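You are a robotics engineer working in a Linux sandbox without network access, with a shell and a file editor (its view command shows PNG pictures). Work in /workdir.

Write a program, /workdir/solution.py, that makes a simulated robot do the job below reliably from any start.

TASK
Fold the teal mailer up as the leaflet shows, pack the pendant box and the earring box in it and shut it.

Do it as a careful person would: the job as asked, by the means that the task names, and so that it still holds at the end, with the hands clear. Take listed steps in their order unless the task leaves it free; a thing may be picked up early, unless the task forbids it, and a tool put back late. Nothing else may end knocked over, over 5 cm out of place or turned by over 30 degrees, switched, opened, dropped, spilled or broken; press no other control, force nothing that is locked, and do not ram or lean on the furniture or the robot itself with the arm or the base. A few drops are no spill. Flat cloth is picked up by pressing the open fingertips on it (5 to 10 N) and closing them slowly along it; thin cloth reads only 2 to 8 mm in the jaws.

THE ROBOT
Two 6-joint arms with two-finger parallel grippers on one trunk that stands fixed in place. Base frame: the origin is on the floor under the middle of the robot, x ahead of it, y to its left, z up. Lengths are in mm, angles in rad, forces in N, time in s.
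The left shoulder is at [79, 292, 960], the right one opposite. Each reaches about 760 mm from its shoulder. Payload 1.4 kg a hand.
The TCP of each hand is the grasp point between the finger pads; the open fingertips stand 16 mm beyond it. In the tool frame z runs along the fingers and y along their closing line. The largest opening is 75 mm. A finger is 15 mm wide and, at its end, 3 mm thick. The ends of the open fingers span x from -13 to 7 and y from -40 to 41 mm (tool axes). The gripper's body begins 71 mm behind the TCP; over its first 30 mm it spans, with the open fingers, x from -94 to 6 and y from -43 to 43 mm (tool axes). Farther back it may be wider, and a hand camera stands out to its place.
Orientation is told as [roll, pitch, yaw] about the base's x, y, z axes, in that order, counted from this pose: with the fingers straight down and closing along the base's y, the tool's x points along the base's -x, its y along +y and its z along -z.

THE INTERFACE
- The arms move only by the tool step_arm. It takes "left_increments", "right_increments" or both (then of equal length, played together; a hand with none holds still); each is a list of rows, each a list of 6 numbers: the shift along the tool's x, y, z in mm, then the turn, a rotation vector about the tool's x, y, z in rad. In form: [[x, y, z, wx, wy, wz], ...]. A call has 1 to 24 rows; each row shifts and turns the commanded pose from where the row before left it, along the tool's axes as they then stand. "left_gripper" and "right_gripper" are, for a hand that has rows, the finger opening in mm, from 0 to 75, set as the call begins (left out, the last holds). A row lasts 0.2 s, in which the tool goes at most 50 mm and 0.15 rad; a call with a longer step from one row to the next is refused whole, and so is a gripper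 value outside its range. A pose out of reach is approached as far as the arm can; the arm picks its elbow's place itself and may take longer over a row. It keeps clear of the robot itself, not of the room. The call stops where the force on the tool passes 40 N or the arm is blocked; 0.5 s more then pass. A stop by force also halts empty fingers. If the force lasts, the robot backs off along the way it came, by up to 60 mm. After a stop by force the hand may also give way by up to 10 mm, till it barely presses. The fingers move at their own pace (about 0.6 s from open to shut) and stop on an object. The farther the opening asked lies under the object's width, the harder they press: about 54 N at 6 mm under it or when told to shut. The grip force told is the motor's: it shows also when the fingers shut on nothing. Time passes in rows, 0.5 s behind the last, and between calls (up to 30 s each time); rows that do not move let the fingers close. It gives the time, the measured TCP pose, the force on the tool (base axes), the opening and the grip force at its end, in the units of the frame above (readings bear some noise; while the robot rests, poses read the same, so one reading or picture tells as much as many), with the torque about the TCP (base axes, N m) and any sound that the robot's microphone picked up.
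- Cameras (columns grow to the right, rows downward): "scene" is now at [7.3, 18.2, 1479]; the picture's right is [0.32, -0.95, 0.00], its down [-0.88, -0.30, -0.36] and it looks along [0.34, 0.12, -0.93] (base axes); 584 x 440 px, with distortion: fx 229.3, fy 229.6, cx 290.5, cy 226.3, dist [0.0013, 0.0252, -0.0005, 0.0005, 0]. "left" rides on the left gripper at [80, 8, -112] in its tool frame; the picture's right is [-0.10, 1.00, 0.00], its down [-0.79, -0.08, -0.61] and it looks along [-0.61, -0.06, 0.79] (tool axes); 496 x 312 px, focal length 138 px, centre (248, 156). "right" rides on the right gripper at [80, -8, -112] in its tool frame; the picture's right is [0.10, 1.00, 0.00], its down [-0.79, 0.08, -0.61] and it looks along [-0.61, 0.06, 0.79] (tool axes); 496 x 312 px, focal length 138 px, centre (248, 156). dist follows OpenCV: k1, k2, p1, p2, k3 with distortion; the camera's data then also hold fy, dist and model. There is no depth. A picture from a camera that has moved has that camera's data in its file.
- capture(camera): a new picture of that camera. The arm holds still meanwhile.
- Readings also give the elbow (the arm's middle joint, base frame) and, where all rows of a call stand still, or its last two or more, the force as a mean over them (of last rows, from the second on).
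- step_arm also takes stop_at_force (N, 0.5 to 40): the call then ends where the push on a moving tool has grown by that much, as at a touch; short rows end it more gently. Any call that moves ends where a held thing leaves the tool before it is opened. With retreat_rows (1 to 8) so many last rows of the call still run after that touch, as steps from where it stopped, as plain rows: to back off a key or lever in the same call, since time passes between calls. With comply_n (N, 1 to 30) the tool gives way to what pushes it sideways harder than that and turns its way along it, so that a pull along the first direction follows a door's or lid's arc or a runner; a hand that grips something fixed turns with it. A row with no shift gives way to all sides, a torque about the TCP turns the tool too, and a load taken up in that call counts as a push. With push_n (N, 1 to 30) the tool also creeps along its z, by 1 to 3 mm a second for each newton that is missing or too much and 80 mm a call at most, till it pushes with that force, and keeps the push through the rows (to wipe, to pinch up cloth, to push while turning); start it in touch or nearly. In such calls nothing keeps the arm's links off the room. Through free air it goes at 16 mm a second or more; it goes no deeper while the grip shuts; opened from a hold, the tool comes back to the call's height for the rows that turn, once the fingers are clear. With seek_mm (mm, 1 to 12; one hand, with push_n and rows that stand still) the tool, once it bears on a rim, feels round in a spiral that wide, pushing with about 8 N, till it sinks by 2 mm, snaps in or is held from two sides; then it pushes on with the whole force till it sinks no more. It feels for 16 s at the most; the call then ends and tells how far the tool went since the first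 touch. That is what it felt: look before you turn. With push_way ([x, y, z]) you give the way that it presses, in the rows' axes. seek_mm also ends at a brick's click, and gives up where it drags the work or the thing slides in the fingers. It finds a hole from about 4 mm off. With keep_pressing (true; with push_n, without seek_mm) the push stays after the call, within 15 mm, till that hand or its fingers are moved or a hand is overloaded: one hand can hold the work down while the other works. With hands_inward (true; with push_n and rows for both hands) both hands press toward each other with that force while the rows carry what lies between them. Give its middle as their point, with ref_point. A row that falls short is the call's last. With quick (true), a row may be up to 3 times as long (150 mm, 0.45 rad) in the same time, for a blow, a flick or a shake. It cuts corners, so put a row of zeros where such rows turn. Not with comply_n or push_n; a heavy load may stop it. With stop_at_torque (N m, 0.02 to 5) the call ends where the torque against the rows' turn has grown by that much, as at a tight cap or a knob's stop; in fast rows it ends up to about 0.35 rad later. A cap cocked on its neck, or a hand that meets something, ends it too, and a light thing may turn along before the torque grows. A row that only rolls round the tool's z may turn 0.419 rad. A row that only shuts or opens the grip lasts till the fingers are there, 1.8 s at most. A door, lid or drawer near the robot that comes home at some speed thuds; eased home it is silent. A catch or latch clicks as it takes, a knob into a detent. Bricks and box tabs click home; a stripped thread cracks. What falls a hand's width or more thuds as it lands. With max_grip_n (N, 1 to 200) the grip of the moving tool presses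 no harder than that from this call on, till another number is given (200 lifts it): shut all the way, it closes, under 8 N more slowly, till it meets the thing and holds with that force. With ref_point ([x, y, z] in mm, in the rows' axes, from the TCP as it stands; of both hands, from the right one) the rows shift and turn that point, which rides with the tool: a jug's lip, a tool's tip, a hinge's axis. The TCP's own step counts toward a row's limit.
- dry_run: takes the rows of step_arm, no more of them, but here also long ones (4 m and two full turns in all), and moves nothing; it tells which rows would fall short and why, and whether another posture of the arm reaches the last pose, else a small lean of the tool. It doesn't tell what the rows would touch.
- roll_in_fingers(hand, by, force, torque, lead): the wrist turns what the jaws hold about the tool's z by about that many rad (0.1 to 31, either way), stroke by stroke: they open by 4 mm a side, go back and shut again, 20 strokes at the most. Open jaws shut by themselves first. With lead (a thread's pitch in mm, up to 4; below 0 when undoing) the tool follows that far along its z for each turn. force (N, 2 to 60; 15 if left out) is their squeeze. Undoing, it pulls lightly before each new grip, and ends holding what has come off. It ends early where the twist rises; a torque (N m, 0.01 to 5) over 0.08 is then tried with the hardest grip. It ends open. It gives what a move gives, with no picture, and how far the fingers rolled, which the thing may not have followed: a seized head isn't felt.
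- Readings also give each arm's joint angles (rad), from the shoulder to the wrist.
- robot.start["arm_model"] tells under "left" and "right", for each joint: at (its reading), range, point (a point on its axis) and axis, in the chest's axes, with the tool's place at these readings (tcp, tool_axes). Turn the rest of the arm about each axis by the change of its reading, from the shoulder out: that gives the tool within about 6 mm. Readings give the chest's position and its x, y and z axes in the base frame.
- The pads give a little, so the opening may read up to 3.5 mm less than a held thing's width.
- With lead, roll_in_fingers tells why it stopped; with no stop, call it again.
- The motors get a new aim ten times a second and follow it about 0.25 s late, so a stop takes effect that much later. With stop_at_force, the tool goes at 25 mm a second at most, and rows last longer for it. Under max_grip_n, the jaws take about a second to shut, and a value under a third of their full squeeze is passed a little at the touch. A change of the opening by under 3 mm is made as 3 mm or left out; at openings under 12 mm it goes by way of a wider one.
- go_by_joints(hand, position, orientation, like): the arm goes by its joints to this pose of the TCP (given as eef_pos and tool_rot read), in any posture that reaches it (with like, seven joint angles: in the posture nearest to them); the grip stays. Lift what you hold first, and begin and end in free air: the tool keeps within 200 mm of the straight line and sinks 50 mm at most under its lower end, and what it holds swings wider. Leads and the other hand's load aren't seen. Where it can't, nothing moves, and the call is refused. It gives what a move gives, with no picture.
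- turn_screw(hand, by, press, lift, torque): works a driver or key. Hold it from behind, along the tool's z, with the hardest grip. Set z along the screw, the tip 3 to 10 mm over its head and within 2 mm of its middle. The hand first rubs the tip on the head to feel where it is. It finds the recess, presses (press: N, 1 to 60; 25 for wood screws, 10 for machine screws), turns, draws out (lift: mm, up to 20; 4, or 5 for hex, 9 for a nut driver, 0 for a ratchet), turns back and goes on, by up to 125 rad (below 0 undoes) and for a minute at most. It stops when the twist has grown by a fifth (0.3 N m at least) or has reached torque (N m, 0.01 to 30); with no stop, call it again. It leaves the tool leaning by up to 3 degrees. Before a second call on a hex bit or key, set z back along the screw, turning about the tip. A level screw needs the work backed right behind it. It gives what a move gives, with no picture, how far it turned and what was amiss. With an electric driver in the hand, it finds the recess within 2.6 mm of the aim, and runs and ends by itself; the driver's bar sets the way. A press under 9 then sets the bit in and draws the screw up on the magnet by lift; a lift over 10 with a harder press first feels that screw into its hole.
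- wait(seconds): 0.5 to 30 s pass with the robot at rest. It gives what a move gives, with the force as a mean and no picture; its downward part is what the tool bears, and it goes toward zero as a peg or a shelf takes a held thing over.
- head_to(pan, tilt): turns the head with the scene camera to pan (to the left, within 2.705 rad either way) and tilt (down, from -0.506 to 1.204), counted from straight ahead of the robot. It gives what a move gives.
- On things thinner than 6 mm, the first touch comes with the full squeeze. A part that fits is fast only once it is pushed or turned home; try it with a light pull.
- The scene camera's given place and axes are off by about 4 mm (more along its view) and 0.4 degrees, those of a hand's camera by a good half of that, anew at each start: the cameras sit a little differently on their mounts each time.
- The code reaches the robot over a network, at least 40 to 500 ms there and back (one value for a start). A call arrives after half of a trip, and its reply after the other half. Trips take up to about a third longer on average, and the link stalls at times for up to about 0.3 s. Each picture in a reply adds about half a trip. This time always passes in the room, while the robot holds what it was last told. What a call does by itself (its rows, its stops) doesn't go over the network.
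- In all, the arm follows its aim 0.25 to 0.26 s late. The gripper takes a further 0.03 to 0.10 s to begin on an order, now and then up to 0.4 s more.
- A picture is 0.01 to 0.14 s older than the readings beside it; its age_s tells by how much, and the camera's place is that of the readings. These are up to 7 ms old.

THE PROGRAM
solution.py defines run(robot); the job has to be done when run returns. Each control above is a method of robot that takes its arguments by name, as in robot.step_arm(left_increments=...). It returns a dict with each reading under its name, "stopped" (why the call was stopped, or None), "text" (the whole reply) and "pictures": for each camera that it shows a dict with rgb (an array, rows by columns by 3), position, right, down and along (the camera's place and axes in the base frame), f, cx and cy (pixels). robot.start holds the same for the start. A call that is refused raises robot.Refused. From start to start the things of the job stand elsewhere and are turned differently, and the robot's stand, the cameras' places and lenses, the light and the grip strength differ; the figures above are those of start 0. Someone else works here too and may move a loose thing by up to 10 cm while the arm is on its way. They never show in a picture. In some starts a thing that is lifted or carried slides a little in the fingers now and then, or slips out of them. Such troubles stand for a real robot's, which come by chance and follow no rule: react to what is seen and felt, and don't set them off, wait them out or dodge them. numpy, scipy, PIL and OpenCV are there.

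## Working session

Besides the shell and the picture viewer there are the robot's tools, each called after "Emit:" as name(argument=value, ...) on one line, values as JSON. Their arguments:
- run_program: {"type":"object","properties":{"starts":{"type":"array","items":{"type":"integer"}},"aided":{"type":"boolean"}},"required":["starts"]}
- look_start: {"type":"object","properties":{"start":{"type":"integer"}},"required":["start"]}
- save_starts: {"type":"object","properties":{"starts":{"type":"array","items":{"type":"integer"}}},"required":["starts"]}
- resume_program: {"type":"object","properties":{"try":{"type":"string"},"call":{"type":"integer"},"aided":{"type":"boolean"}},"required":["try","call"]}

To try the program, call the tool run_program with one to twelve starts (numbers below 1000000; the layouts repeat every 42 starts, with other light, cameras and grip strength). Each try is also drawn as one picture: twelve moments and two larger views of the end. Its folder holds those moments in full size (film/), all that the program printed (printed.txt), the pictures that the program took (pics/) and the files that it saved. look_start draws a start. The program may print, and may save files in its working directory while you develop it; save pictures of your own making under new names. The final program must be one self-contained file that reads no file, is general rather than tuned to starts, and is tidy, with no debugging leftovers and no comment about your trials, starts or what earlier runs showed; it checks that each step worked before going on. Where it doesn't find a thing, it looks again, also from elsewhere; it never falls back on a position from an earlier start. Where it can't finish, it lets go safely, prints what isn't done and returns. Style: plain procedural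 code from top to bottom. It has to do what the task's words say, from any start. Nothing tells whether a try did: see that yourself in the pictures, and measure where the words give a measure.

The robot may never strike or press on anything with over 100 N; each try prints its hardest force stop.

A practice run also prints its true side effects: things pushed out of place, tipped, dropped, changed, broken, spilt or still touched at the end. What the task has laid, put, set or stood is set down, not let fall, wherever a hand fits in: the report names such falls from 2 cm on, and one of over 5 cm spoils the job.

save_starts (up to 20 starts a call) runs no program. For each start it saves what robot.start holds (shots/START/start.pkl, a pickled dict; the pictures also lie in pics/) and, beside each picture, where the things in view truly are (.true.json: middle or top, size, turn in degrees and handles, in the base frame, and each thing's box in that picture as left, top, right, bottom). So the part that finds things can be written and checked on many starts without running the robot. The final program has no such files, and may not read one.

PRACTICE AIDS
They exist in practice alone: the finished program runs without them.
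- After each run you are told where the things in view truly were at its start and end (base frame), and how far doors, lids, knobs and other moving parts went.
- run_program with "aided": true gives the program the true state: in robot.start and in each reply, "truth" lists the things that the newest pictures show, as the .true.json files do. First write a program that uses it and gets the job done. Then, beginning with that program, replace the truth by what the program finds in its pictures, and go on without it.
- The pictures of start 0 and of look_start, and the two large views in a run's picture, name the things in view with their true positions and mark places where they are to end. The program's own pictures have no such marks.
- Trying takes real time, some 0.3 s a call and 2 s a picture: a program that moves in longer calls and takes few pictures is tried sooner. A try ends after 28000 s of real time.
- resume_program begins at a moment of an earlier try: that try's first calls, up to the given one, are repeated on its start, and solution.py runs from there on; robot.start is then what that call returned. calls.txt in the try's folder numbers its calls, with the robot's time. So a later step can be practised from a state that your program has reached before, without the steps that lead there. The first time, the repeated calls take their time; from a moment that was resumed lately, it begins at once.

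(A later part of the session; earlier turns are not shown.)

```bash
cd /workdir && ls -la && cat mk.sh && cat kin.py model.py
```

```text
total 172
drwxr-xr-x  9 agent agent  4096 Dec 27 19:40 .
drwxr-xr-x 22 root  root   4096 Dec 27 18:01 ..
drwxr-xr-x  2 agent agent  4096 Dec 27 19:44 __pycache__
-rw-r--r--  1 agent agent  1510 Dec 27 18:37 cal0.py
-rw-r--r--  1 agent agent  2517 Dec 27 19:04 colfit.py
-rw-r--r--  1 agent agent  3792 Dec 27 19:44 dev.py
-rw-r--r--  1 agent agent  1541 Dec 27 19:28 fake.py
-rw-r--r--  1 agent agent  3012 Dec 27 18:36 fit0.py
-rw-r--r--  1 agent agent  3802 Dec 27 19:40 kin.py
-rw-r--r--  1 agent agent  5181 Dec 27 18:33 lib.py
-rwxr-xr-x  1 agent agent   237 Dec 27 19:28 mk.sh
-rw-r--r--  1 agent agent  7624 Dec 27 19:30 model.py
-rw-r--r--  1 agent agent   751 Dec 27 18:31 mont.py
-rw-r--r--  1 agent agent  7626 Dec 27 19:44 motion.py
drwxr-xr-x  2 agent agent  4096 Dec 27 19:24 old
-rw-r--r--  1 agent agent 13457 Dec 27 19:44 ops.py
drwxr-xr-x  2 agent agent  4096 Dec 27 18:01 pics
-rw-r--r--  1 agent agent  2985 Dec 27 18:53 prim.py
drwxr-xr-x 23 agent agent  4096 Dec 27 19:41 runs
drwxr-xr-x 47 agent agent  4096 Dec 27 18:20 shots
-rw-r--r--  1 agent agent 36618 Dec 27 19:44 solution.py
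-rw-r--r--  1 agent agent   864 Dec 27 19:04 spheres.npy
drwxr-xr-x  3 agent agent  4096 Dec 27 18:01 start0
drwxr-xr-x  2 agent agent  4096 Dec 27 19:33 tmp
-rw-r--r--  1 agent agent  1262 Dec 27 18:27 util.py
-rw-r--r--  1 agent agent   131 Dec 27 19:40 x0.py
-rw-r--r--  1 agent agent   412 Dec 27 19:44 x1.py
-rw-r--r--  1 agent agent  2094 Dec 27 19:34 x2.py
#!/bin/bash
# usage: mk.sh files...   (concatenated into solution.py, local imports dropped)
cd /workdir; cat "$@" | grep -v '^from \(kin\|model\|motion\|ops\|dev\|vision\|steps\) import' > solution.py; python3 -m py_compile solution.py
import numpy as np
import cv2
from scipy.spatial.transform import Rotation

HANDS = ('left', 'right')
TABLE = 740.0
S = {}


# ---------------------------------------------------------------- geometry

def turn(axis, degrees):
    """Rotation about a coordinate axis as 4x4; degrees may be an array."""
    a = np.radians(np.asarray(degrees, float))
    i, j = (axis + 1) % 3, (axis + 2) % 3
    T = np.zeros(a.shape + (4, 4)) + np.eye(4)
    T[..., i, i] = T[..., j, j] = np.cos(a)
    T[..., j, i] = np.sin(a)
    T[..., i, j] = -np.sin(a)
    return T


def shift(x, y=0.0, z=0.0):
    x, y, z = np.broadcast_arrays(x, y, z)
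    T = np.zeros(x.shape + (4, 4)) + np.eye(4)
    T[..., 0, 3], T[..., 1, 3], T[..., 2, 3] = x, y, z
    return T


def pose(R, p):
    R, p = np.asarray(R, float), np.asarray(p, float)
    T = np.zeros(np.broadcast_shapes(R.shape[:-2], p.shape[:-1]) + (4, 4)) + np.eye(4)
    T[..., :3, :3] = R[..., :3, :3]
    T[..., :3, 3] = p
    return T


def inv(T):
    R = np.swapaxes(T[..., :3, :3], -1, -2)
    return pose(R, -(R @ T[..., :3, 3:])[..., 0])


def apply(T, points):
    points = np.asarray(points, float)
    if points.ndim == 1:
        return T[..., :3, :3] @ points + T[..., :3, 3]
    return points @ np.swapaxes(T[..., :3, :3], -1, -2) + T[..., None, :3, 3]


def twist(v):
    """Pose from a shift (mm) and a rotation vector (rad)."""
    return pose(cv2.Rodrigues(np.array(v[3:6], float))[0], v[:3])


def untwist(T):
    return np.r_[T[:3, 3], Rotation.from_matrix(T[:3, :3]).as_rotvec()]


def unit(v):
    v = np.asarray(v, float)
    return v / (np.linalg.norm(v, axis=-1, keepdims=True) + 1e-12)


# ---------------------------------------------------------------- arms

DOWN = np.diag([-1.0, 1, -1, 1])
SIDE = {'left': 1, 'right': -1}
LOW = np.array([-148, -88, 2, -88, -88, -118.0])
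HIGH = np.array([148, 118, 175, 88, 88, 118.0])
TOOL = shift(44, 0, 166.3)


def links(hand, q):
    """Frames of the six links for joint angles in degrees; the last one is the TCP."""
    T = shift(60, 300 * SIDE[hand], 960) @ turn(2, q[..., 0])
    frames = [T]
    for k, offset, axis in ((1, (20, 0, 0), 1), (2, (0, 0, 264), 1), (3, (-60, 0, 245), 1), (4, (0, 0, 74), 0)):
        T = T @ shift(*offset) @ turn(axis, q[..., k])
        frames.append(T)
    return np.stack(frames + [T @ turn(2, q[..., 5]) @ TOOL], -3)


def forward(hand, q):
    return links(hand, q)[..., 5, :, :]


def inverse(hand, T):
    """Joint angles for TCP poses; a pose out of reach gives a stretched elbow beyond its limit."""
    wrist = (T @ inv(TOOL))[..., :3, 3] - [60, 300 * SIDE[hand], 960]
    q0 = np.arctan2(wrist[..., 1], wrist[..., 0])
    R = turn(2, -np.degrees(q0)) @ T
    pitch = np.arctan2(R[..., 0, 2], R[..., 2, 2]) % (2 * np.pi)
    r = np.hypot(wrist[..., 0], wrist[..., 1]) - 20 - 74 * np.sin(pitch)
    z = wrist[..., 2] - 74 * np.cos(pitch)
    fore = np.hypot(60, 245)
    bend = np.arccos(np.clip((r * r + z * z - 264 ** 2 - fore ** 2) / (2 * 264 * fore), -1, 1))
    q1 = np.arctan2(r, z) - np.arctan2(fore * np.sin(bend), 264 + fore * np.cos(bend))
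    q2 = np.where(bend > 0.1, bend + np.arctan2(60, 245), -1.0)
    q4 = -np.arcsin(np.clip(R[..., 1, 2], -1, 1))
    return np.degrees(np.stack([q0, q1, q2, pitch - q1 - q2, q4, np.arctan2(R[..., 1, 0], R[..., 1, 1])], -1))


def jacobian(hand, q, point):
    """Motion (mm per rad of each joint) of a point that rides with the hand: (..., 6, 3)."""
    F = links(hand, q)
    axes = np.stack([F[..., k, :3, a] for k, a in enumerate((2, 1, 1, 1, 0, 2))], -2)
    return np.cross(axes, point[..., None, :] - F[..., :3, 3][..., [0, 1, 2, 3, 4, 4], :])


def reading(reply, hand):
    R = Rotation.from_euler('xyz', reply[hand + '_tool_rot']).as_matrix()
    return pose(R, reply[hand + '_eef_pos']) @ DOWN
from kin import *


# ---------------------------------------------------------------- the mailer
# Mailer frame: origin on the table under the middle of the base, x to the right, y toward the lid.

def blank():
    """Each panel: parent, a point of its crease, its outward direction and its outline, all as it lies flat."""
    def both(half):
        return half + [(-x, y) for x, y in half[::-1]]

    panels = {
        'base': (None, (0, 0), 0, both([(93.3, -51.5), (93.3, 51.5)])),
        'front wall': ('base', (0, -51.5), -90, both([(90, -114), (90, -51.5)])),
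        'back wall': ('base', (0, 51.5), 90, both([(90, 51.5), (90, 114.4)])),
        'lid': ('back wall', (0, 114.4), 90, both([(82, 114.4), (82, 214)])),
        'tuck flap': ('lid', (0, 214), 90, both([(77, 214), (77, 252), (72, 265), (59, 270)]))}
    ear = [(90, 54), (137, 54), (137, 97.5), (112, 112), (90, 112)]
    for side, s in (('left ', -1), ('right ', 1)):
        for name, parent, point, outline in (
                ('front ear', 'front wall', (90, -83), [(x, -y) for x, y in ear[::-1]]),
                ('back ear', 'back wall', (90, 83), ear),
                ('outer wall', 'base', (93.3, 0), [(93.3, -52), (156.3, -52), (156.3, 52), (93.3, 52)]),
                ('wall top', side + 'outer wall', (156.3, 0), [(156.3, -48.5), (163.3, -48.5), (163.3, 48.5), (156.3, 48.5)]),
                ('inner wall', side + 'wall top', (163.3, 0), [(163.3, -48.5), (224, -45.5), (224, 45.5), (163.3, 48.5)]),
                ('lid wing', 'lid', (82, 165), [(82, 115.5), (100, 122), (120, 138), (136, 159), (136, 186), (82, 205)])):
            panels[side + name] = (parent, (s * point[0], point[1]), 90 - 90 * s, [(s * x, y) for x, y in outline[::s]])
    return panels


BLANK = blank()
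NAMES = list(BLANK)
INDEX = {name: i for i, name in enumerate(NAMES)}
PARENT = [INDEX.get(BLANK[name][0], -1) for name in NAMES]
FLAT = np.array([shift(*BLANK[name][1]) @ turn(2, BLANK[name][2]) for name in NAMES])
OUTLINE = [apply(inv(FLAT[i]), [(x, y, 0) for x, y in BLANK[name][3]])[:, :2] for i, name in enumerate(NAMES)]
CARD = 1.5


def borders(outline):
    """The lines round a convex outline as (nx, ny, c), positive outside, padded to eight."""
    d = unit(np.roll(outline, -1, 0) - outline)
    n = np.c_[d[:, 1], -d[:, 0]]
    return np.resize(np.c_[n, -(n * outline).sum(1)], (8, 3))


BORDER = np.array([borders(outline) for outline in OUTLINE])

# The estimate: the mailer's x, y and yaw, its creases, and for each arm the joints' offsets, a shift and the camera's seat.
ARM = {'left': 19, 'right': 34}


def angle(name):
    return S['x'][2 + INDEX[name]]


def folded(**changes):
    return shape({name.replace('_', ' '): value for name, value in changes.items()})


def shape(changes=None):
    """The mailer's pose and creases as estimated, with some creases set to other angles."""
    x = S['x'][:19].copy()
    for name, value in (changes or {}).items():
        x[2 + INDEX[name]] = value
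    return x


def mailer(x=None):
    x = S['x'] if x is None else x
    return shift(x[..., 0], x[..., 1], TABLE) @ turn(2, x[..., 2])


def panels(x):
    """Frames of all panels: x outward from the crease, y along it, z the way it folds."""
    x = np.asarray(x)
    frames = [mailer(x) @ shift(0, 0, CARD)]
    for i in range(1, len(NAMES)):
        frames.append(frames[PARENT[i]] @ inv(FLAT[PARENT[i]]) @ FLAT[i] @ turn(1, -x[..., 2 + i]))
    return np.stack(frames, -3)


def panel(name, x=None):
    return panels(shape() if x is None else x)[..., INDEX[name], :, :]


def card_distance(frames, points):
    """Distance of points (..., K, n, 3) from each panel of the K shapes: (..., K, panel, n)."""
    local = apply(inv(frames).astype(np.float32), points[..., None, :, :]).astype(np.float32)
    outside = (local[..., :2] @ np.swapaxes(BORDER[..., :2], 1, 2).astype(np.float32) + BORDER[:, None, :, 2].astype(np.float32)).max(-1)
    return np.hypot(np.maximum(outside, 0), local[..., 2]) - CARD


# ---------------------------------------------------------------- shapes of the robot
# Hand poses below are those of the fingertips' end, with the tool's axes.

TIP = 16.0
ARM_BALLS = np.array([
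    [1, 0, 0, 264, 50], [2, 0, 0, 60, 40], [2, -18, 0, 118, 36], [2, -40, 0, 182, 38], [2, -60, 0, 245, 42],
    [2, -60, 16, 250, 42], [2, -60, -16, 250, 42], [3, 0, 0, 74, 34], [3, -38, 0, 74, 40], [3, 20, 0, 74, 40],
    [3, -35, 0, 35, 38], [4, 0, 0, 0, 34], [4, 0, 0, 35, 32]])


def hand_balls(opening):
    """Balls (x, y, z, radius) that fill the hand."""
    balls = []
    for h, width, count in ((1.5, 12, 3), (7, 17, 3), (13, 22, 3), (20, 28, 3), (28, 34, 3), (38, 41, 3), (50, 50, 3), (62, 60, 3), (74, 80, 4)):
        r = 1.25 + 0.115 * h
        for x in np.linspace(6 - r, 6 - width + r, count):
            balls += [(x, s * (opening / 2 + r), -h, r) for s in (-1, 1)]
    balls += [(x, y, -98, 15) for x in (-8, -32, -56, -80) for y in (-29, 0, 29)]
    return np.array(balls + [(-44, 0, -130, 32), (10, 0, -135, 12), (45, 0, -138, 12), (92, 0, -132, 24)])


def calibrated(hand, q):
    """True link frames for joint readings q."""
    c = S['x'][ARM[hand]:]
    return shift(*c[6:9]) @ links(hand, q + c[:6])


def tip_pose(hand, q):
    return calibrated(hand, q)[..., 5, :, :] @ shift(0, 0, TIP)


def joints_for(hand, T):
    c = S['x'][ARM[hand]:]
    return inverse(hand, shift(*-c[6:9]) @ T @ shift(0, 0, -TIP)) - c[:6]


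def body(hand, q, opening, frames=calibrated):
    """Centres (..., n, 3) and radii of the balls of arm and hand, and how far each lies behind the fingertips."""
    F = frames(hand, q)
    G = F[..., ARM_BALLS[:, 0], :, :]
    arm = (G[..., :3, :3] @ ARM_BALLS[:, 1:4, None])[..., 0] + G[..., :3, 3]
    balls = hand_balls(opening)
    centres = np.concatenate([arm, apply(F[..., 5, :, :] @ shift(0, 0, TIP), balls[:, :3])], -2)
    return centres, np.r_[ARM_BALLS[:, 4], balls[:, 3]], np.r_[np.full(len(ARM_BALLS), 200), -balls[:, 2]]


def room(hand, q, opening, shapes=None, touching=False):
    """Least free room (mm) along joint paths (..., K, 6); the fingertips may be nearer to things when touching."""
    centres, radii, behind = body(hand, q, opening)
    slack = np.maximum(0, 16 - 0.3 * behind) * touching - radii
    free = centres[..., 2] - TABLE + slack
    frames = panels(np.atleast_2d(shape() if shapes is None else shapes))
    free = np.minimum(free, card_distance(frames, centres).min(-2) + slack)
    for frame, half in S['things'].values():
        d = np.abs(apply(inv(frame), centres.reshape(-1, 3))) - half
        d = np.linalg.norm(np.maximum(d, 0), axis=1) + np.minimum(d.max(1), 0)
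        free = np.minimum(free, d.reshape(free.shape) + slack)
    plate = np.hypot(np.maximum(centres[..., 0] - 172, 0), np.maximum(np.abs(centres[..., 2] - 865) - 42, 0))
    free = np.minimum(free, np.where(np.arange(len(radii)) > 3, plate - radii, 99))
    limits = 2.5 * np.minimum(q - LOW, HIGH - q).min(-1)
    return np.minimum(free.min(-1), limits).min(-1)


def arm_gap(hand, q, other_q):
    """Free room between the two arms, less a margin for the robot's own guard."""
    a, ra, ha = body(hand, q, S['opening'][hand], links)
    b, rb, _ = body(other(hand), other_q, S['opening'][other(hand)], links)
    keep = (ha > 70) | (np.arange(len(ha)) % 5 == 0)
    a, b = a[..., keep, :], b[..., keep, :]
    d = (a * a).sum(-1)[..., :, None] + (b * b).sum(-1)[..., None, :] - 2 * a @ np.swapaxes(b, -1, -2)
    return (np.sqrt(np.maximum(d, 0)) - ra[keep, None] - rb[keep]).min((-1, -2)) - 25


def other(hand):
    return 'left' if hand == 'right' else 'right'
```

```bash
cd /workdir && cat motion.py ops.py
```

```text
from model import *


# ---------------------------------------------------------------- moving

STIFFNESS = np.array([400, 400, 400, 10, 10, 10.0])
RANDOM = np.random.default_rng(0)


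class Trouble(Exception):
    """A step that could not be done."""


def note(reply):
    S['reply'] = reply
    S['q'] = {hand: inverse(hand, reading(reply, hand)) for hand in HANDS}
    return reply


def where(hand):
    return tip_pose(hand, S['q'][hand])


def sag(hand, q, force):
    """How far the soft joints have to be aimed past q for the fingertips to press with this force."""
    J = jacobian(hand, q, apply(forward(hand, q), S['bear'] + [0, 0, TIP]))
    return np.degrees(J @ np.asarray(force, float) / 1000 / STIFFNESS)


def drive(paths, speed=40, rest=0, grip=None, **options):
    """Play joint paths, one for each hand in paths, at so many mm a row."""
    paths = {hand: np.vstack([S['aim'][hand], path]) for hand, path in paths.items()}
    count = max(len(path) for path in paths.values())
    paths = {hand: path[np.minimum(np.arange(count), len(path) - 1)] for hand, path in paths.items()}
    fine = np.linspace(0, count - 1, 12 * (count - 1) + 1)
    need = np.zeros(len(fine) - 1)

    def at(path, t):
        return np.stack([np.interp(t, np.arange(count), path[:, j]) for j in range(6)], 1)

    for hand, path in paths.items():
        q = at(path, fine)
        T = forward(hand, q)
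        step = inv(T[:-1]) @ T[1:]
        spin = Rotation.from_matrix(step[:, :3, :3]).magnitude()
        need = np.max([need, np.linalg.norm(step[:, :3, 3], axis=1) / speed, spin / min(0.14, speed / 90),
                       np.abs(np.diff(q, axis=0)).max(1) / 10], 0)
    clock = np.r_[0, np.cumsum(need + 1e-6)]
    t = np.interp(np.linspace(0, clock[-1], int(clock[-1]) + 2), clock, fine)
    t = np.r_[t, [count - 1] * rest]
    aims = {hand: at(path, t) for hand, path in paths.items()}
    for hand in paths if grip is not None else ():
        options[hand + '_gripper'] = S['opening'][hand] = float(grip)
    for first in range(0, len(t) - 1, 24):
        for hand, q in aims.items():
            T = forward(hand, q[first:first + 25])
            options[hand + '_increments'] = [untwist(step).tolist() for step in inv(T[:-1]) @ T[1:]]
            S['aim'][hand] = q[first:first + 25][-1]
        reply = note(S['robot'].step_arm(**options))
        if reply['stopped'] or 'out of reach' in reply['text']:
            for hand in paths:
                S['aim'][hand] = S['q'][hand]
            print('stopped:', reply['stopped'], [l for l in reply['text'].split('\n') if 'reach' in l])
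            return False
    return True


def between(A, B, count):
    spin = untwist(inv(A) @ B)[3:]
    return np.array([pose(A @ twist([0, 0, 0, *spin * t]), A[:3, 3] + t * (B - A)[:3, 3]) for t in np.linspace(0, 1, count + 1)[1:]])


def aim_along(hand, poses, forces=None):
    """Joint aims that take the fingertips straight through these poses, pressing with these forces."""
    poses = np.reshape(poses, (-1, 4, 4))
    forces = np.broadcast_to(np.zeros(3) if forces is None else forces, (len(poses), 3))
    last, last_force = S['goal'][hand]
    path = []
    for T, force in zip(poses, forces):
        for k, P in enumerate(between(last, T, 4)):
            q = joints_for(hand, P)
            path.append(np.clip(q + sag(hand, q, last_force + (force - last_force) * (k + 1) / 4), LOW + 1, HIGH - 1))
        last, last_force = T, force
    S['goal'][hand] = last, last_force


def move(hand, poses, forces=None, **options):
    done = drive({hand: aim_along(hand, poses, forces)}, **options)
    if not done:
        S['goal'][hand] = where(hand), np.zeros(3)
    return done


def settle(hand, goal, within=1.0, tries=3, **options):
    """Go to a pose in free air and take out what the joints' friction leaves."""
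    aim = goal
    for _ in range(tries + 1):
        move(hand, aim, speed=20, **options)
        miss = (goal - where(hand))[:3, 3]
        if np.linalg.norm(miss) < within:
            break
        aim = shift(*np.clip(0.8 * miss, -6, 6)) @ aim


def route(hand, goal, opening):
    """A joint path to goal that keeps clear of everything, by up to two random by-points."""
    start = joints_for(hand, S['goal'][hand][0])

    def free(q):
        return np.minimum(room(hand, q[..., None, :], opening), arm_gap(hand, q, S['q'][other(hand)]))

    ends = free(np.array([start, goal]))
    if ends[1] < -8:
        raise Trouble('no room for the %s hand at its goal' % hand)
    ways = [[start, goal]]
    raised = [joints_for(hand, shift(0, 0, up) @ tip_pose(hand, q)) for q in (start, goal) for up in (50, 120)]
    ways += [[start, raised[i], raised[2 + j], goal] for i in (0, 1) for j in (0, 1)] + [[start, q, goal] for q in raised]
    for spread in (10, 20, 35, 50):
        for _ in range(60):
            centres = [start + (goal - start) * t for t in sorted(RANDOM.uniform(-0.1, 1.1, RANDOM.integers(1, 3)))]
            noise = spread * RANDOM.normal(0, [0.6, 0.5, 0.5, 1, 1, 0.7], (2, 6))
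            ways.append([start] + [c + [0, -spread / 2, 0, 0, 0, 0] + noise[0] + 0.5 * k * noise[1] for k, c in enumerate(centres)] + [goal])
        ways.sort(key=lambda way: np.abs(np.diff(way, axis=0)).max(1).sum())
        for way in ways:
            if free(np.array(way)).min() < min(ends.min(), 18) - 2:
                continue
            path = np.vstack([np.linspace(a, b, int(np.abs(b - a).max() / 2.5) + 3)[1:] for a, b in zip(way, way[1:])])
            tips = tip_pose(hand, np.vstack([start, path, goal]))[:, :3, 3]
            gone = np.cumsum(np.linalg.norm(np.diff(tips, axis=0), axis=1))
            need = np.minimum(np.minimum(ends[0] - 2 + 0.15 * gone, ends[1] - 2 + 0.15 * (gone[-1] - gone)), 18)[:-1]
            if (free(path[::4]) > need[::4]).all() and (free(path) > need).all():
                return path
        ways = []
    raise Trouble('no free way for the %s hand' % hand)


def travel(hand, goal, opening=None):
    opening = S['opening'][hand] if opening is None else opening
    path = route(hand, joints_for(hand, goal), opening)
    S['goal'][hand] = goal, np.zeros(3)
    if not drive({hand: path}, speed=45, grip=opening):
        S['goal'][hand] = where(hand), np.zeros(3)
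        raise Trouble('the %s hand was stopped on its way' % hand)


def stance(yaw, toward=0.0, lean=0.0):
    """A hand pointing down, its back toward yaw, its wrist leaning by lean toward that direction."""
    return turn(2, toward) @ turn(1, lean) @ turn(2, np.subtract(yaw, toward)) @ DOWN


def stances(count, lean=60):
    return stance(RANDOM.uniform(-180, 180, count), RANDOM.uniform(-180, 180, count), lean * np.sqrt(RANDOM.uniform(0, 1, count)))


def rate(hand, paths, opening, shapes=None, cost=0.0, keep=700):
    """The better ones of the candidate paths (N, K, 4, 4): their numbers, joint paths and marks, best first."""
    q = joints_for(hand, paths)
    cost = np.zeros(len(q)) + cost
    inside = np.minimum(q - LOW, HIGH - q).min((1, 2))
    good = np.flatnonzero((inside > 2) & (np.abs(np.diff(q, axis=1)).max((1, 2), initial=0) < 70))
    good = good[np.argsort(cost[good] - np.minimum(2.5 * inside[good], 14), kind='stable')][:keep]
    if not len(good):
        return good, q[good], np.zeros(0)
    free = np.concatenate([room(hand, q[part], opening, shapes, True) for part in np.array_split(good, len(good) // 40 + 1)])
    mark = np.minimum(free, 14) + 0.03 * np.minimum(inside[good], 25) - cost[good] + 2 * np.minimum(free - 5, 0)
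    order = np.argsort(-mark)
    return good[order], q[good[order]], mark[order]
from motion import *


# ---------------------------------------------------------------- working the card

FINGERTIP = np.array([(x, y, 0) for x in (-6, 6) for y in (-2.6, 2.6)])
TORQUE = 0.62  # N mm to fold a millimetre of crease


def lead(R, direction):
    """How far the fingertips stand out from their middle in this direction."""
    return (FINGERTIP @ np.swapaxes(R[..., :3, :3], -1, -2) * np.asarray(direction)[..., None, :]).sum(-1).max(-1)


def crease_torque(name):
    outline = OUTLINE[INDEX[name]]
    return TORQUE * np.ptp(outline[np.abs(outline[:, 0]) < 1, 1])


def sweep(name, first, last, count=7, changes=None):
    return np.array([shape({**(changes or {}), name: a}) for a in np.linspace(first, last, count)])


def carried(R, frames, share):
    """Stances (N) that turn along with a panel (K frames) by a share of its turn: (N, K)."""
    spin = Rotation.from_matrix(frames[1:, :3, :3] @ np.swapaxes(frames[:-1, :3, :3], 1, 2)).as_rotvec()
    spin = np.cumsum(np.vstack([np.zeros(3), spin]), 0)
    turns = Rotation.from_rotvec((share[:, None, None] * spin).reshape(-1, 3)).as_matrix()
    return pose(turns.reshape(len(R), -1, 3, 3) @ R[:, None, :3, :3], np.zeros(3))


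def home(hand):
    return pose(stance(-35 * SIDE[hand]), [300, 320 * SIDE[hand], 970])


def let_go(hand):
    """Take a holding hand off the card."""
    if S['holder'] == hand:
        S['holder'] = None
        move(hand, S['goal'][hand][0], speed=20)
        move(hand, shift(0, 0, 12) @ where(hand) @ shift(0, 0, -25), speed=25)


def park(hand):
    let_go(hand)
    if np.linalg.norm((S['goal'][hand][0] - home(hand))[:3, 3]) > 5:
        travel(hand, home(hand))


def on_base(R, spots):
    M = mailer()
    contact = pose(R, apply(M, np.c_[spots, 2 * CARD + lead(R, [0, 0, -1])]))
    return np.stack([shift(0, 0, 12) @ contact @ shift(0, 0, -25), contact], 1)


def press(hand, contact, force):
    settle(hand, shift(0, 0, 6) @ contact, within=2.5, tries=1)
    move(hand, [contact, contact], [[0, 0, -3], [0, 0, -force]], speed=8)
    S['holder'], S['press'] = hand, force
    snap(hand, 'pressed')
    debug('press', described(where(hand)), S['reply'][hand + '_force'], S['q'][hand] - S['aim'][hand])


def spread(marks, count=90):
    """The best candidates and a sample of those that are nearly as good."""
    fair = max((marks > marks[0] - 9).sum(), min(count, len(marks)))
    return np.unique(np.round((fair - 1) * np.linspace(0, 1, count) ** 1.7).astype(int))


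def team(hand, paths, shapes, cost, spots, spot_cost=None, opening=0, force=14):
    """Choose one of the paths and a place for the other hand to hold the base down; set both hands ready."""
    holder = other(hand)
    numbers, q, marks = rate(hand, paths, opening, shapes, cost)
    if not len(numbers):
        raise Trouble('the %s hand cannot reach the place' % hand)
    some = spread(marks)
    numbers, q, marks = numbers[some], q[some], marks[some]
    places = RANDOM.uniform(*spots, (1500, 2))
    holds = on_base(stances(1500, 55), places)
    price = np.zeros(len(holds))
    if S['holder'] == holder:
        here = apply(inv(mailer()), where(holder)[:3, 3])[:2]
        if (here > np.array(spots[0]) - 5).all() and (here < np.array(spots[1]) + 5).all():
            holds[0], places[0], price[0] = where(holder), here, -4
    price += 0 if spot_cost is None else spot_cost(places)
    price += 3 * (1 + holds[:, 1, 2, 2])
    ends = [0, len(shapes) // 2, -1]
    kept, hold_q, hold_marks = rate(holder, holds[:, [0, 1, 1, 1]], 0, shapes[[0] + ends], price, 500)
    some = spread(hold_marks)
    kept, hold_q, hold_marks = kept[some], hold_q[some, 1], hold_marks[some]
    before, S['opening'] = S['opening'], {hand: opening, holder: 0}
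    aimed = hold_q + sag(holder, hold_q, [0, 0, -force])
    gaps = np.array([np.minimum(arm_gap(hand, path[None, [1, len(path) // 2, -1]], hold_q[:, None]).min(1), arm_gap(hand, path[-1], aimed)) for path in q])
    S['opening'] = before
    total = marks[:, None] + hold_marks + 0.5 * np.minimum(gaps, 25) + 3 * np.minimum(gaps - 8, 0)
    i, j = np.unravel_index(total.argmax(), total.shape)
    debug('team', hand, 'marks %.1f %.1f gap %.0f' % (marks[i], hold_marks[j], gaps[i, j]), 'stay' if price[kept[j]] < 0 and kept[j] == 0 else places[kept[j]], described(paths[numbers[i], 0]), described(paths[numbers[i], -1]), described(holds[kept[j], 1]))
    if S['holder'] != holder or kept[j] != 0:
        let_go(S['holder'])  if S['holder'] else None
        if arm_gap(holder, hold_q[j], S['q'][hand]) < 40:
            park(hand)
        travel(holder, holds[kept[j], 0], 0)
        press(holder, holds[kept[j], 1], force)
    elif force != S['press']:
        S['press'] = force
        move(holder, S['goal'][holder][0], [0, 0, -force])
    travel(hand, paths[numbers[i], 0], opening)
    return numbers[i]


def pry(hand, name, edge, normal, to, spots, grab=5.5, opening=75):
    """Lift a flat panel by the pad of one open finger pressed against its edge; the other hand holds the base.

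    edge is the place on the edge and normal the edge's outward direction, as the blank lies flat."""
    count = 3000
    steps = np.array([0, 0.06, 0.14, 0.25, 0.4, 0.55, 0.7, 0.85, 1])
    angles = angle(name) + (to - angle(name)) * steps
    shapes = np.array([shape({name: a}) for a in angles])
    flat = panel(name, shapes) @ inv(FLAT[INDEX[name]])
    out = turn(2, normal)[:3, 0]
    forces = flat[:, :3, :3] @ (-grab * out)
    outward = flat[0, :3, :3] @ out
    way, pitch = RANDOM.choice([-1, 1], count), RANDOM.uniform(-20, 20, count)
    R = turn(2, S['x'][2] + normal) @ turn(1, RANDOM.uniform(4.5, 6, count)) @ turn(0, pitch) @ stance(90 * way)
    finger = shift(0, -way * opening / 2, 0)
    turned = carried(R, flat, RANDOM.uniform(0, 0.4, count))
    arc = pose(turned, apply(flat, [*edge, -CARD])) @ inv(finger)[:, None]
    arc = shift(0, 0, 6 * np.abs(np.sin(np.radians(pitch))))[:, None] @ arc
    landing = shift(*(3 * outward)) @ arc[:, 0]
    paths = np.concatenate([(shift(0, 0, 25) @ landing)[:, None], arc], 1)
    q = joints_for(hand, landing)
    pad = TIP * np.eye(4)[2] + finger[:, :, 3]
    J = jacobian(hand, q, (forward(hand, q) @ pad[:, :, None])[:, :3, 0])
    swing = unit(np.einsum('nji,nj->ni', J, J @ forces[0] / STIFFNESS))[:, 2]
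    cost = 0.1 * np.abs(pitch) + 90 * np.maximum(0, np.abs(swing + 0.15) - 0.06)
    best = team(hand, paths, shapes[[0, *range(9)]], cost, spots,
                lambda p: 0.04 * np.abs((p - edge) @ [-out[1], out[0]]), opening, force=27)
    arc, landing = arc[best], landing[best]
    S['bear'] = finger[best, :3, 3]
    settle(hand, shift(0, 0, 6) @ landing)
    landing = shift(*(S['goal'][hand][0] - shift(0, 0, 6) @ landing)[:2, 3]) @ landing
    move(hand, [landing, landing], [[0, 0, 0], [0, 0, -5]], speed=6)
    level = ((where(hand) - landing) @ finger[best])[2, 3] + 0.3
    debug('level', level, 'swing', swing[best], described(where(hand) @ finger[best]), S['reply'][hand + '_force'])
    snap(hand, 'landed')
    arc = shift(0, 0, level) @ arc
    move(hand, [shift(0, 0, level) @ landing, arc[0]], [[0, 0, 0], forces[0]], speed=6)
    debug('edge', described(where(hand) @ finger[best]), S['reply'][hand + '_force'])
    snap(hand, 'edge')
    yielded = np.clip(flat[0, :3, :3].T @ (where(hand) - arc[0])[:3, 3], -9, 9) * [1, 1, 0]
    arc = shift(*(flat[:, :3, :3] @ yielded).T) @ arc
    lever = apply(inv(FLAT[INDEX[name]]), [*edge, 0])[0]
    forces += flat[:, :3, 2] * crease_torque(name) / lever * np.minimum(1, (angles - angles[0]) / 24)[:, None]
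    for k in (1, 3, 5, 7):
        move(hand, arc[k:k + 2], forces[k:k + 2], speed=3 if k == 1 else 8)
        debug('arc', angles[k + 1], described(where(hand) @ finger[best]), described(arc[k + 1] @ finger[best]))
        peek(hand, name)
    S['x'][:19] = shapes[-1]
    S['goal'][hand] = where(hand), forces[-1]
    move(hand, [where(hand), shift(*(flat[-1, :3, :3] @ (12 * out) + [0, 0, 10])) @ where(hand)], speed=15)
    S['bear'] = np.zeros(3)
    S['x'][2 + INDEX[name]] = max(0, to - 24)


def lever(hand, name, edge, normal, to, span=70, grip=10, weight=20):
    """Lift a flat panel with one hand: one fingertip pins the card down inside the crease,
    the other grips the panel's edge, and the hand rolls over the first."""
    count = 300
    angles = angle(name) + (to - angle(name)) * np.linspace(0, 1, 9)
    shapes = np.array([shape({name: a}) for a in angles])
    flat = panel(name, shapes) @ inv(FLAT[INDEX[name]])
    out = turn(2, normal)[:3, 0]
    outward = flat[0, :3, :3] @ out
    pin = apply(flat[0], np.r_[edge, CARD] - span * out)
    line = apply(flat, [*edge, -CARD]) - pin
    width = np.linalg.norm(line, axis=1)
    roll = np.degrees(np.arctan2(line[:, 2], line @ outward))
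    way, pitch = RANDOM.choice([-1, 1], count), RANDOM.uniform(-1, 1, (2, count)) * [[12], [25]]
    pitches = pitch[0, :, None] + (pitch[1] - pitch[0])[:, None] * np.linspace(0, 1, 9)
    R = turn(2, S['x'][2] + normal) @ turn(1, -roll) @ turn(0, pitches) @ stance(90 * way)[:, None]
    arc = shift(0, 0, 6 * np.abs(np.sin(np.radians(pitches)))) @ pose(R, pin + line / 2)
    opening = min(75, span + 5)
    landing = shift(*(1.5 * outward)) @ arc[:, 0]
    paths = np.concatenate([(shift(0, 0, 25) @ landing)[:, None], arc], 1)
    numbers, q, marks = rate(hand, paths, opening, shapes[[0, *range(9)]], 0.2 * np.abs(pitch[0]) + 0.1 * np.abs(pitch[1]))
    if not len(numbers) or marks[0] < -5:
        raise Trouble('the %s hand cannot reach the %s' % (hand, name))
    best = numbers[0]
    arc, landing = arc[best], landing[best]
    debug('lever', hand, name, 'mark', marks[0], described(arc[0]), described(arc[-1]))
    let_go(S['holder']) if S['holder'] else None
    if arm_gap(hand, q[0], S['q'][other(hand)]).min() < 30:
        park(other(hand))
    travel(hand, paths[best, 0], opening)
    settle(hand, shift(0, 0, 7) @ landing)
    landing = shift(*(S['goal'][hand][0] - shift(0, 0, 7) @ landing)[:2, 3]) @ landing
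    move(hand, [landing, landing], [[0, 0, 0], [0, 0, -10]], speed=6)
    level = (where(hand) - landing)[2, 3] + 1
    debug('level', level, described(where(hand)), S['reply'][hand + '_force'])
    snap(hand, 'landed')
    arc = shift(0, 0, level) @ arc
    S['bear'] = np.array([0, way[best] * span / 2, 0]) * 0.75
    move(hand, arc[0], [0, 0, -weight], speed=6)
    move(hand, arc[0], [0, 0, -weight], grip=span - 25, max_grip_n=grip, rest=6)
    S['opening'][hand] = span
    debug('gripped', S['reply'][hand + '_width'], S['reply'][hand + '_grasp_force'], described(where(hand)), S['reply'][hand + '_force'])
    snap(hand, 'edge')
    S['bear'] = np.array([0, way[best] * span / 2, 0])
    for k in (1, 3, 5, 7):
        move(hand, arc[k:k + 2], [0, 0, -weight], speed=8)
        debug('arc', angles[k + 1], width[k + 1], S['reply'][hand + '_width'], described(where(hand)), described(arc[k + 1]), S['reply'][hand + '_force'])
        peek(hand, name)
    S['x'][:19] = shapes[-1]
    move(hand, arc[-1], speed=15)
    S['bear'] = np.zeros(3)
    move(hand, arc[-1], grip=75, max_grip_n=200, rest=2)
    move(hand, shift(0, 0, 8) @ arc[-1] @ shift(0, 0, -25), speed=15)
    S['x'][2 + INDEX[name]] = max(0, to - 24)


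def touching_paths(name, shapes, spots, R, share, way):
    """Paths that lead the shut fingers against a panel's face while it turns; way is +1 for the outer face."""
    frames = panel(name, shapes)
    local = inv(frames) @ pose(carried(R, frames, share), apply(frames, np.c_[spots, np.zeros(len(R))]).swapaxes(0, 1))
    balls = hand_balls(0)[:42]
    c = apply(local, balls[:, :3])
    outside = (c[..., :2] @ BORDER[INDEX[name], :, :2].T + BORDER[INDEX[name], :, 2]).max(-1)
    depth = way * c[..., 2] + CARD + np.sqrt(np.maximum(balls[:, 3] ** 2 - np.maximum(outside, 0) ** 2, 0))
    back = np.where(outside < balls[:, 3], depth, 0).max(-1)
    return frames @ shift(0, 0, -way * back) @ local, back


def push(hand, name, to, region, spots, changes=None, force=14):
    """Turn a raised panel to an angle with the shut fingers, touching it within region (least and most x, y)."""
    count = 3000
    first = angle(name)
    way = np.sign(to - first)
    shapes = sweep(name, first, to, 7, changes)
    places = RANDOM.uniform(*region, (count, 2))
    share = RANDOM.uniform(0, 1, count) * RANDOM.integers(0, 2, count)
    arc, back = touching_paths(name, shapes, places, stances(count, 70), share, way)
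    normals = way * panel(name, shapes)[:, :3, 2]
    near = shift(*(-9 * normals[0])) @ arc[:, 0]
    paths = np.concatenate([(near @ shift(0, 0, -30))[:, None], near[:, None], arc], 1)
    cost = 0.5 * np.maximum(back.max(1) - 7, 0) + share - 0.05 * places[:, 0]
    best = team(hand, paths, shapes[[0, 0, *range(7)]], cost, spots, force=force)
    settle(hand, near[best], within=2.5, tries=1)
    forces = normals * crease_torque(name) / places[best, 0] * np.minimum(1, np.abs(np.linspace(0, to - first, 7)) / 24)[:, None]
    move(hand, arc[best], forces, speed=12)
    debug('pushed', described(where(hand)), described(arc[best, -1]))
    S['x'][:19] = shapes[-1]
    peek(hand, name)
    rest = to - way * min(24, abs(to - first))
    steps = int(np.ceil(6 * min(1, 30 / abs(to - first))))
    retreat = shift(*(-9 * normals[-1 - steps])) @ arc[best, -1 - steps]
    move(hand, [*arc[best, ::-1][1:steps + 1], retreat, retreat @ shift(0, 0, -30)], speed=20)
    S['x'][2 + INDEX[name]] = rest
```

```bash
cd /workdir && cat dev.py x1.py fake.py
```

```text
from ops import *
import sys, pickle, os, time
np.set_printoptions(precision=1, suppress=True, linewidth=200)
CAL = {15: {'left': ([-0.72, 0.49, -0.15, -6.33, -1.51, 1.38], [-14.91, 2.55, -0.59]), 'right': ([-0.46, 1.88, -1.9, 8.06, -1.18, 5.46], [15.06, -8.56, -3.76])}}
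def debug(*a): print('%6.1f' % S['reply']['clock'], *a, *[l for l in S['reply']['text'].split('\n') if 'click' in l or 'sound' in l.lower() or 'thud' in l])
def described(T):
    T = inv(mailer()) @ T; u = -T[:3, 2]; lean = np.degrees(np.arccos(np.clip(u[2], -1, 1))); to = np.degrees(np.arctan2(u[1], u[0]))
    R = turn(2, to) @ turn(1, -lean) @ turn(2, -to) @ T
    return '(%.1f %.1f %.1f|y%.0f l%.0f>%.0f)' % (*T[:3, 3], np.degrees(np.arctan2(-R[1, 0], -R[0, 0])), lean, to)
def short(n): return ''.join(w[0] for w in n.split())
def take_truth(truth, tag='', use=True):
    T = {t['name']: t for t in truth}
    m = T.get('teal mailer'); a = {n: T['teal mailer ' + n]['now'] for n in NAMES if 'teal mailer ' + n in T}
    debug('TRUTH', tag, m and (m['centre'], m['yaw'], m['tilt']), ' '.join('%s %.1f' % (short(n), v) for n, v in a.items() if abs(v) > .4), '?' + ','.join(short(n) for n in NAMES[1:] if n not in a))
    if not use or os.environ.get('FAKE') and tag: return
    for n, v in a.items(): S['x'][2 + INDEX[n]] = v
    if m:
        S['x'][:3] = *m['centre'][:2], m['yaw']
        F = panels(shape()); num = den = 0
        for n in a:
            if a[n] == a[n] and abs(F[INDEX[n], 2, 2] - 1) < .01:
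                p = (apply(F[INDEX[n]], [*(OUTLINE[INDEX[n]].min(0) + OUTLINE[INDEX[n]].max(0)) / 2, 0]) - F[0, :3, 3])[:2]; t = np.array(T['teal mailer ' + n]['centre'][:2]) - F[0, :2, 3]
                num += p[0] * t[1] - p[1] * t[0]; den += p @ p
        if den > 3e4: S['x'][2] += np.clip(np.degrees(num / den), -.5, .5)
    for n, key in (('order board', 'board'), ('mailer leaflet', 'leaflet'), ('pendant box', 'pendant'), ('earring box', 'earring')):
        if n in T: S['things'][key] = shift(*T[n]['centre']) @ turn(2, T[n]['yaw']), np.array(T[n]['size']) / 2
def snap(cam, tag):
    r = S['robot'].capture(camera=cam)
    S['log'].append(dict(tag=tag, cam=cam, pic=r['pictures'][cam], truth=r.get('truth'), q=dict(S['q']), aim=dict(S['aim']), x=S['x'].copy(), opening=dict(S['opening']), r={k: v for k, v in S['reply'].items() if k != 'pictures'}))
    return r['truth']
def peek(hand, name):
    t = snap(hand, 'peek')
    if not any(x['name'] == 'teal mailer ' + name for x in t): t = t + snap('scene', 'peek')
    take_truth(t, 'peek', False)
def look(*cams):
    if os.environ.get("FAKE"): return
    take_truth(sum([snap(c, 'look') for c in cams or ('scene',)], []), 'look')
def begin(robot, cal=15):
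    if not os.environ.get('FAKE'): sys.stdout = open('out.txt', 'w', buffering=1)
    S.update(robot=robot, x=np.zeros(49), things={}, holder=None, press=0, bear=np.zeros(3), log=[])
    for h in HANDS:
        dq, t = CAL[cal][h]
        S['x'][ARM[h]:ARM[h] + 9] = *(np.degrees(dq) / 100 * ([-1, 1, 1, 1, -1, -1] if h == 'left' else 1)), *(np.array(t) + [0, 0, 3.7])
    note(robot.start if 'left_eef_pos' in robot.start else robot.wait(seconds=.5))
    S['aim'] = dict(S['q']); S['goal'] = {h: (where(h), np.zeros(3)) for h in HANDS}
    S['opening'] = {h: float(round(S['reply'][h + '_width'])) for h in HANDS}
    take_truth(robot.start.get('truth') or [])
def checkpoint(name):
    "the state, to be pasted for resume_program"
    pickle.dump({k: v for k, v in S.items() if k not in ('robot', 'log', 'reply')}, open('state_%s.pkl' % name, 'wb'))
    debug('CHECKPOINT', name)
def run(robot):
    try: job(robot)
    except Exception:
        import traceback; traceback.print_exc(file=sys.stdout)
    if not os.environ.get('FAKE'): pickle.dump(S['log'], open('log.pkl', 'wb'))
from dev import *
def job(robot):
    begin(robot)
    print(described(mailer() @ stance(90)), (stance(90) @ [0, 1, 0, 0]))
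    lever('left', 'back wall', (-99, 112), 90, 70)
    look()
    for h in HANDS:
        try: lever(h, 'left wall top', (-224, 0), 180, 70, 71); break
        except Trouble as e: print(e)
    look()
    pry('right', 'front wall', (30, -114), -90, 80, ((-80, -10), (70, 42)))
    look()
"ideal dummy robot: runs solution.py offline"
import sys,runpy,os,json,time
import util
from kin import *
class Fake:
    class Refused(Exception): pass
    def __init__(s,n):
        s.start=util.start(n);s.start['truth']=list(util.truth(n).values())
        s.T={h:reading(s.start,h) for h in HANDS};s.n=0;s.t=0;s.w={h:75 for h in HANDS}
    def reply(s):
        r=dict(stopped=None,text='',clock=s.t)
        for h in HANDS:
            T=s.T[h]
            G=s.G['S']
            if np.any(G['goal'][h][1]) if 'goal' in G else False: T=forward(h,s.G['joints_for'](h,G['goal'][h][0]))
            r[h+'_eef_pos']=T[:3,3]*1;r[h+'_tool_rot']=Rotation.from_matrix((T@DOWN)[:3,:3]).as_euler('xyz');r[h+'_force']=[0,0,0];r[h+'_width']=s.w[h]
        return r
    def step_arm(s,**k):
        s.n+=1;s.t+=.7
        for i in range(max(len(k.get(h+'_increments',[])) for h in HANDS)):
            s.t+=.2
            for h in HANDS:
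                if h+'_increments' in k:
                    r=k[h+'_increments'][i];s.T[h]=s.T[h]@twist(r);s.w[h]=k.get(h+'_gripper',s.w[h])
                    assert np.linalg.norm(r[:3])<50 and np.linalg.norm(r[3:])<.15,r
        return s.reply()
    def wait(s,**k): return s.reply()
    def capture(s,camera): return dict(pictures=s.start['pictures'],truth=s.start['truth'])
f=Fake(int(sys.argv[1]));os.chdir('/workdir/tmp');os.environ['FAKE']='1'
f.G={};exec(compile(open('/workdir/solution.py').read(),'solution.py','exec'),f.G);t=time.time();f.G['run'](f);print('calls',f.n,'cpu',round(time.time()-t))
```

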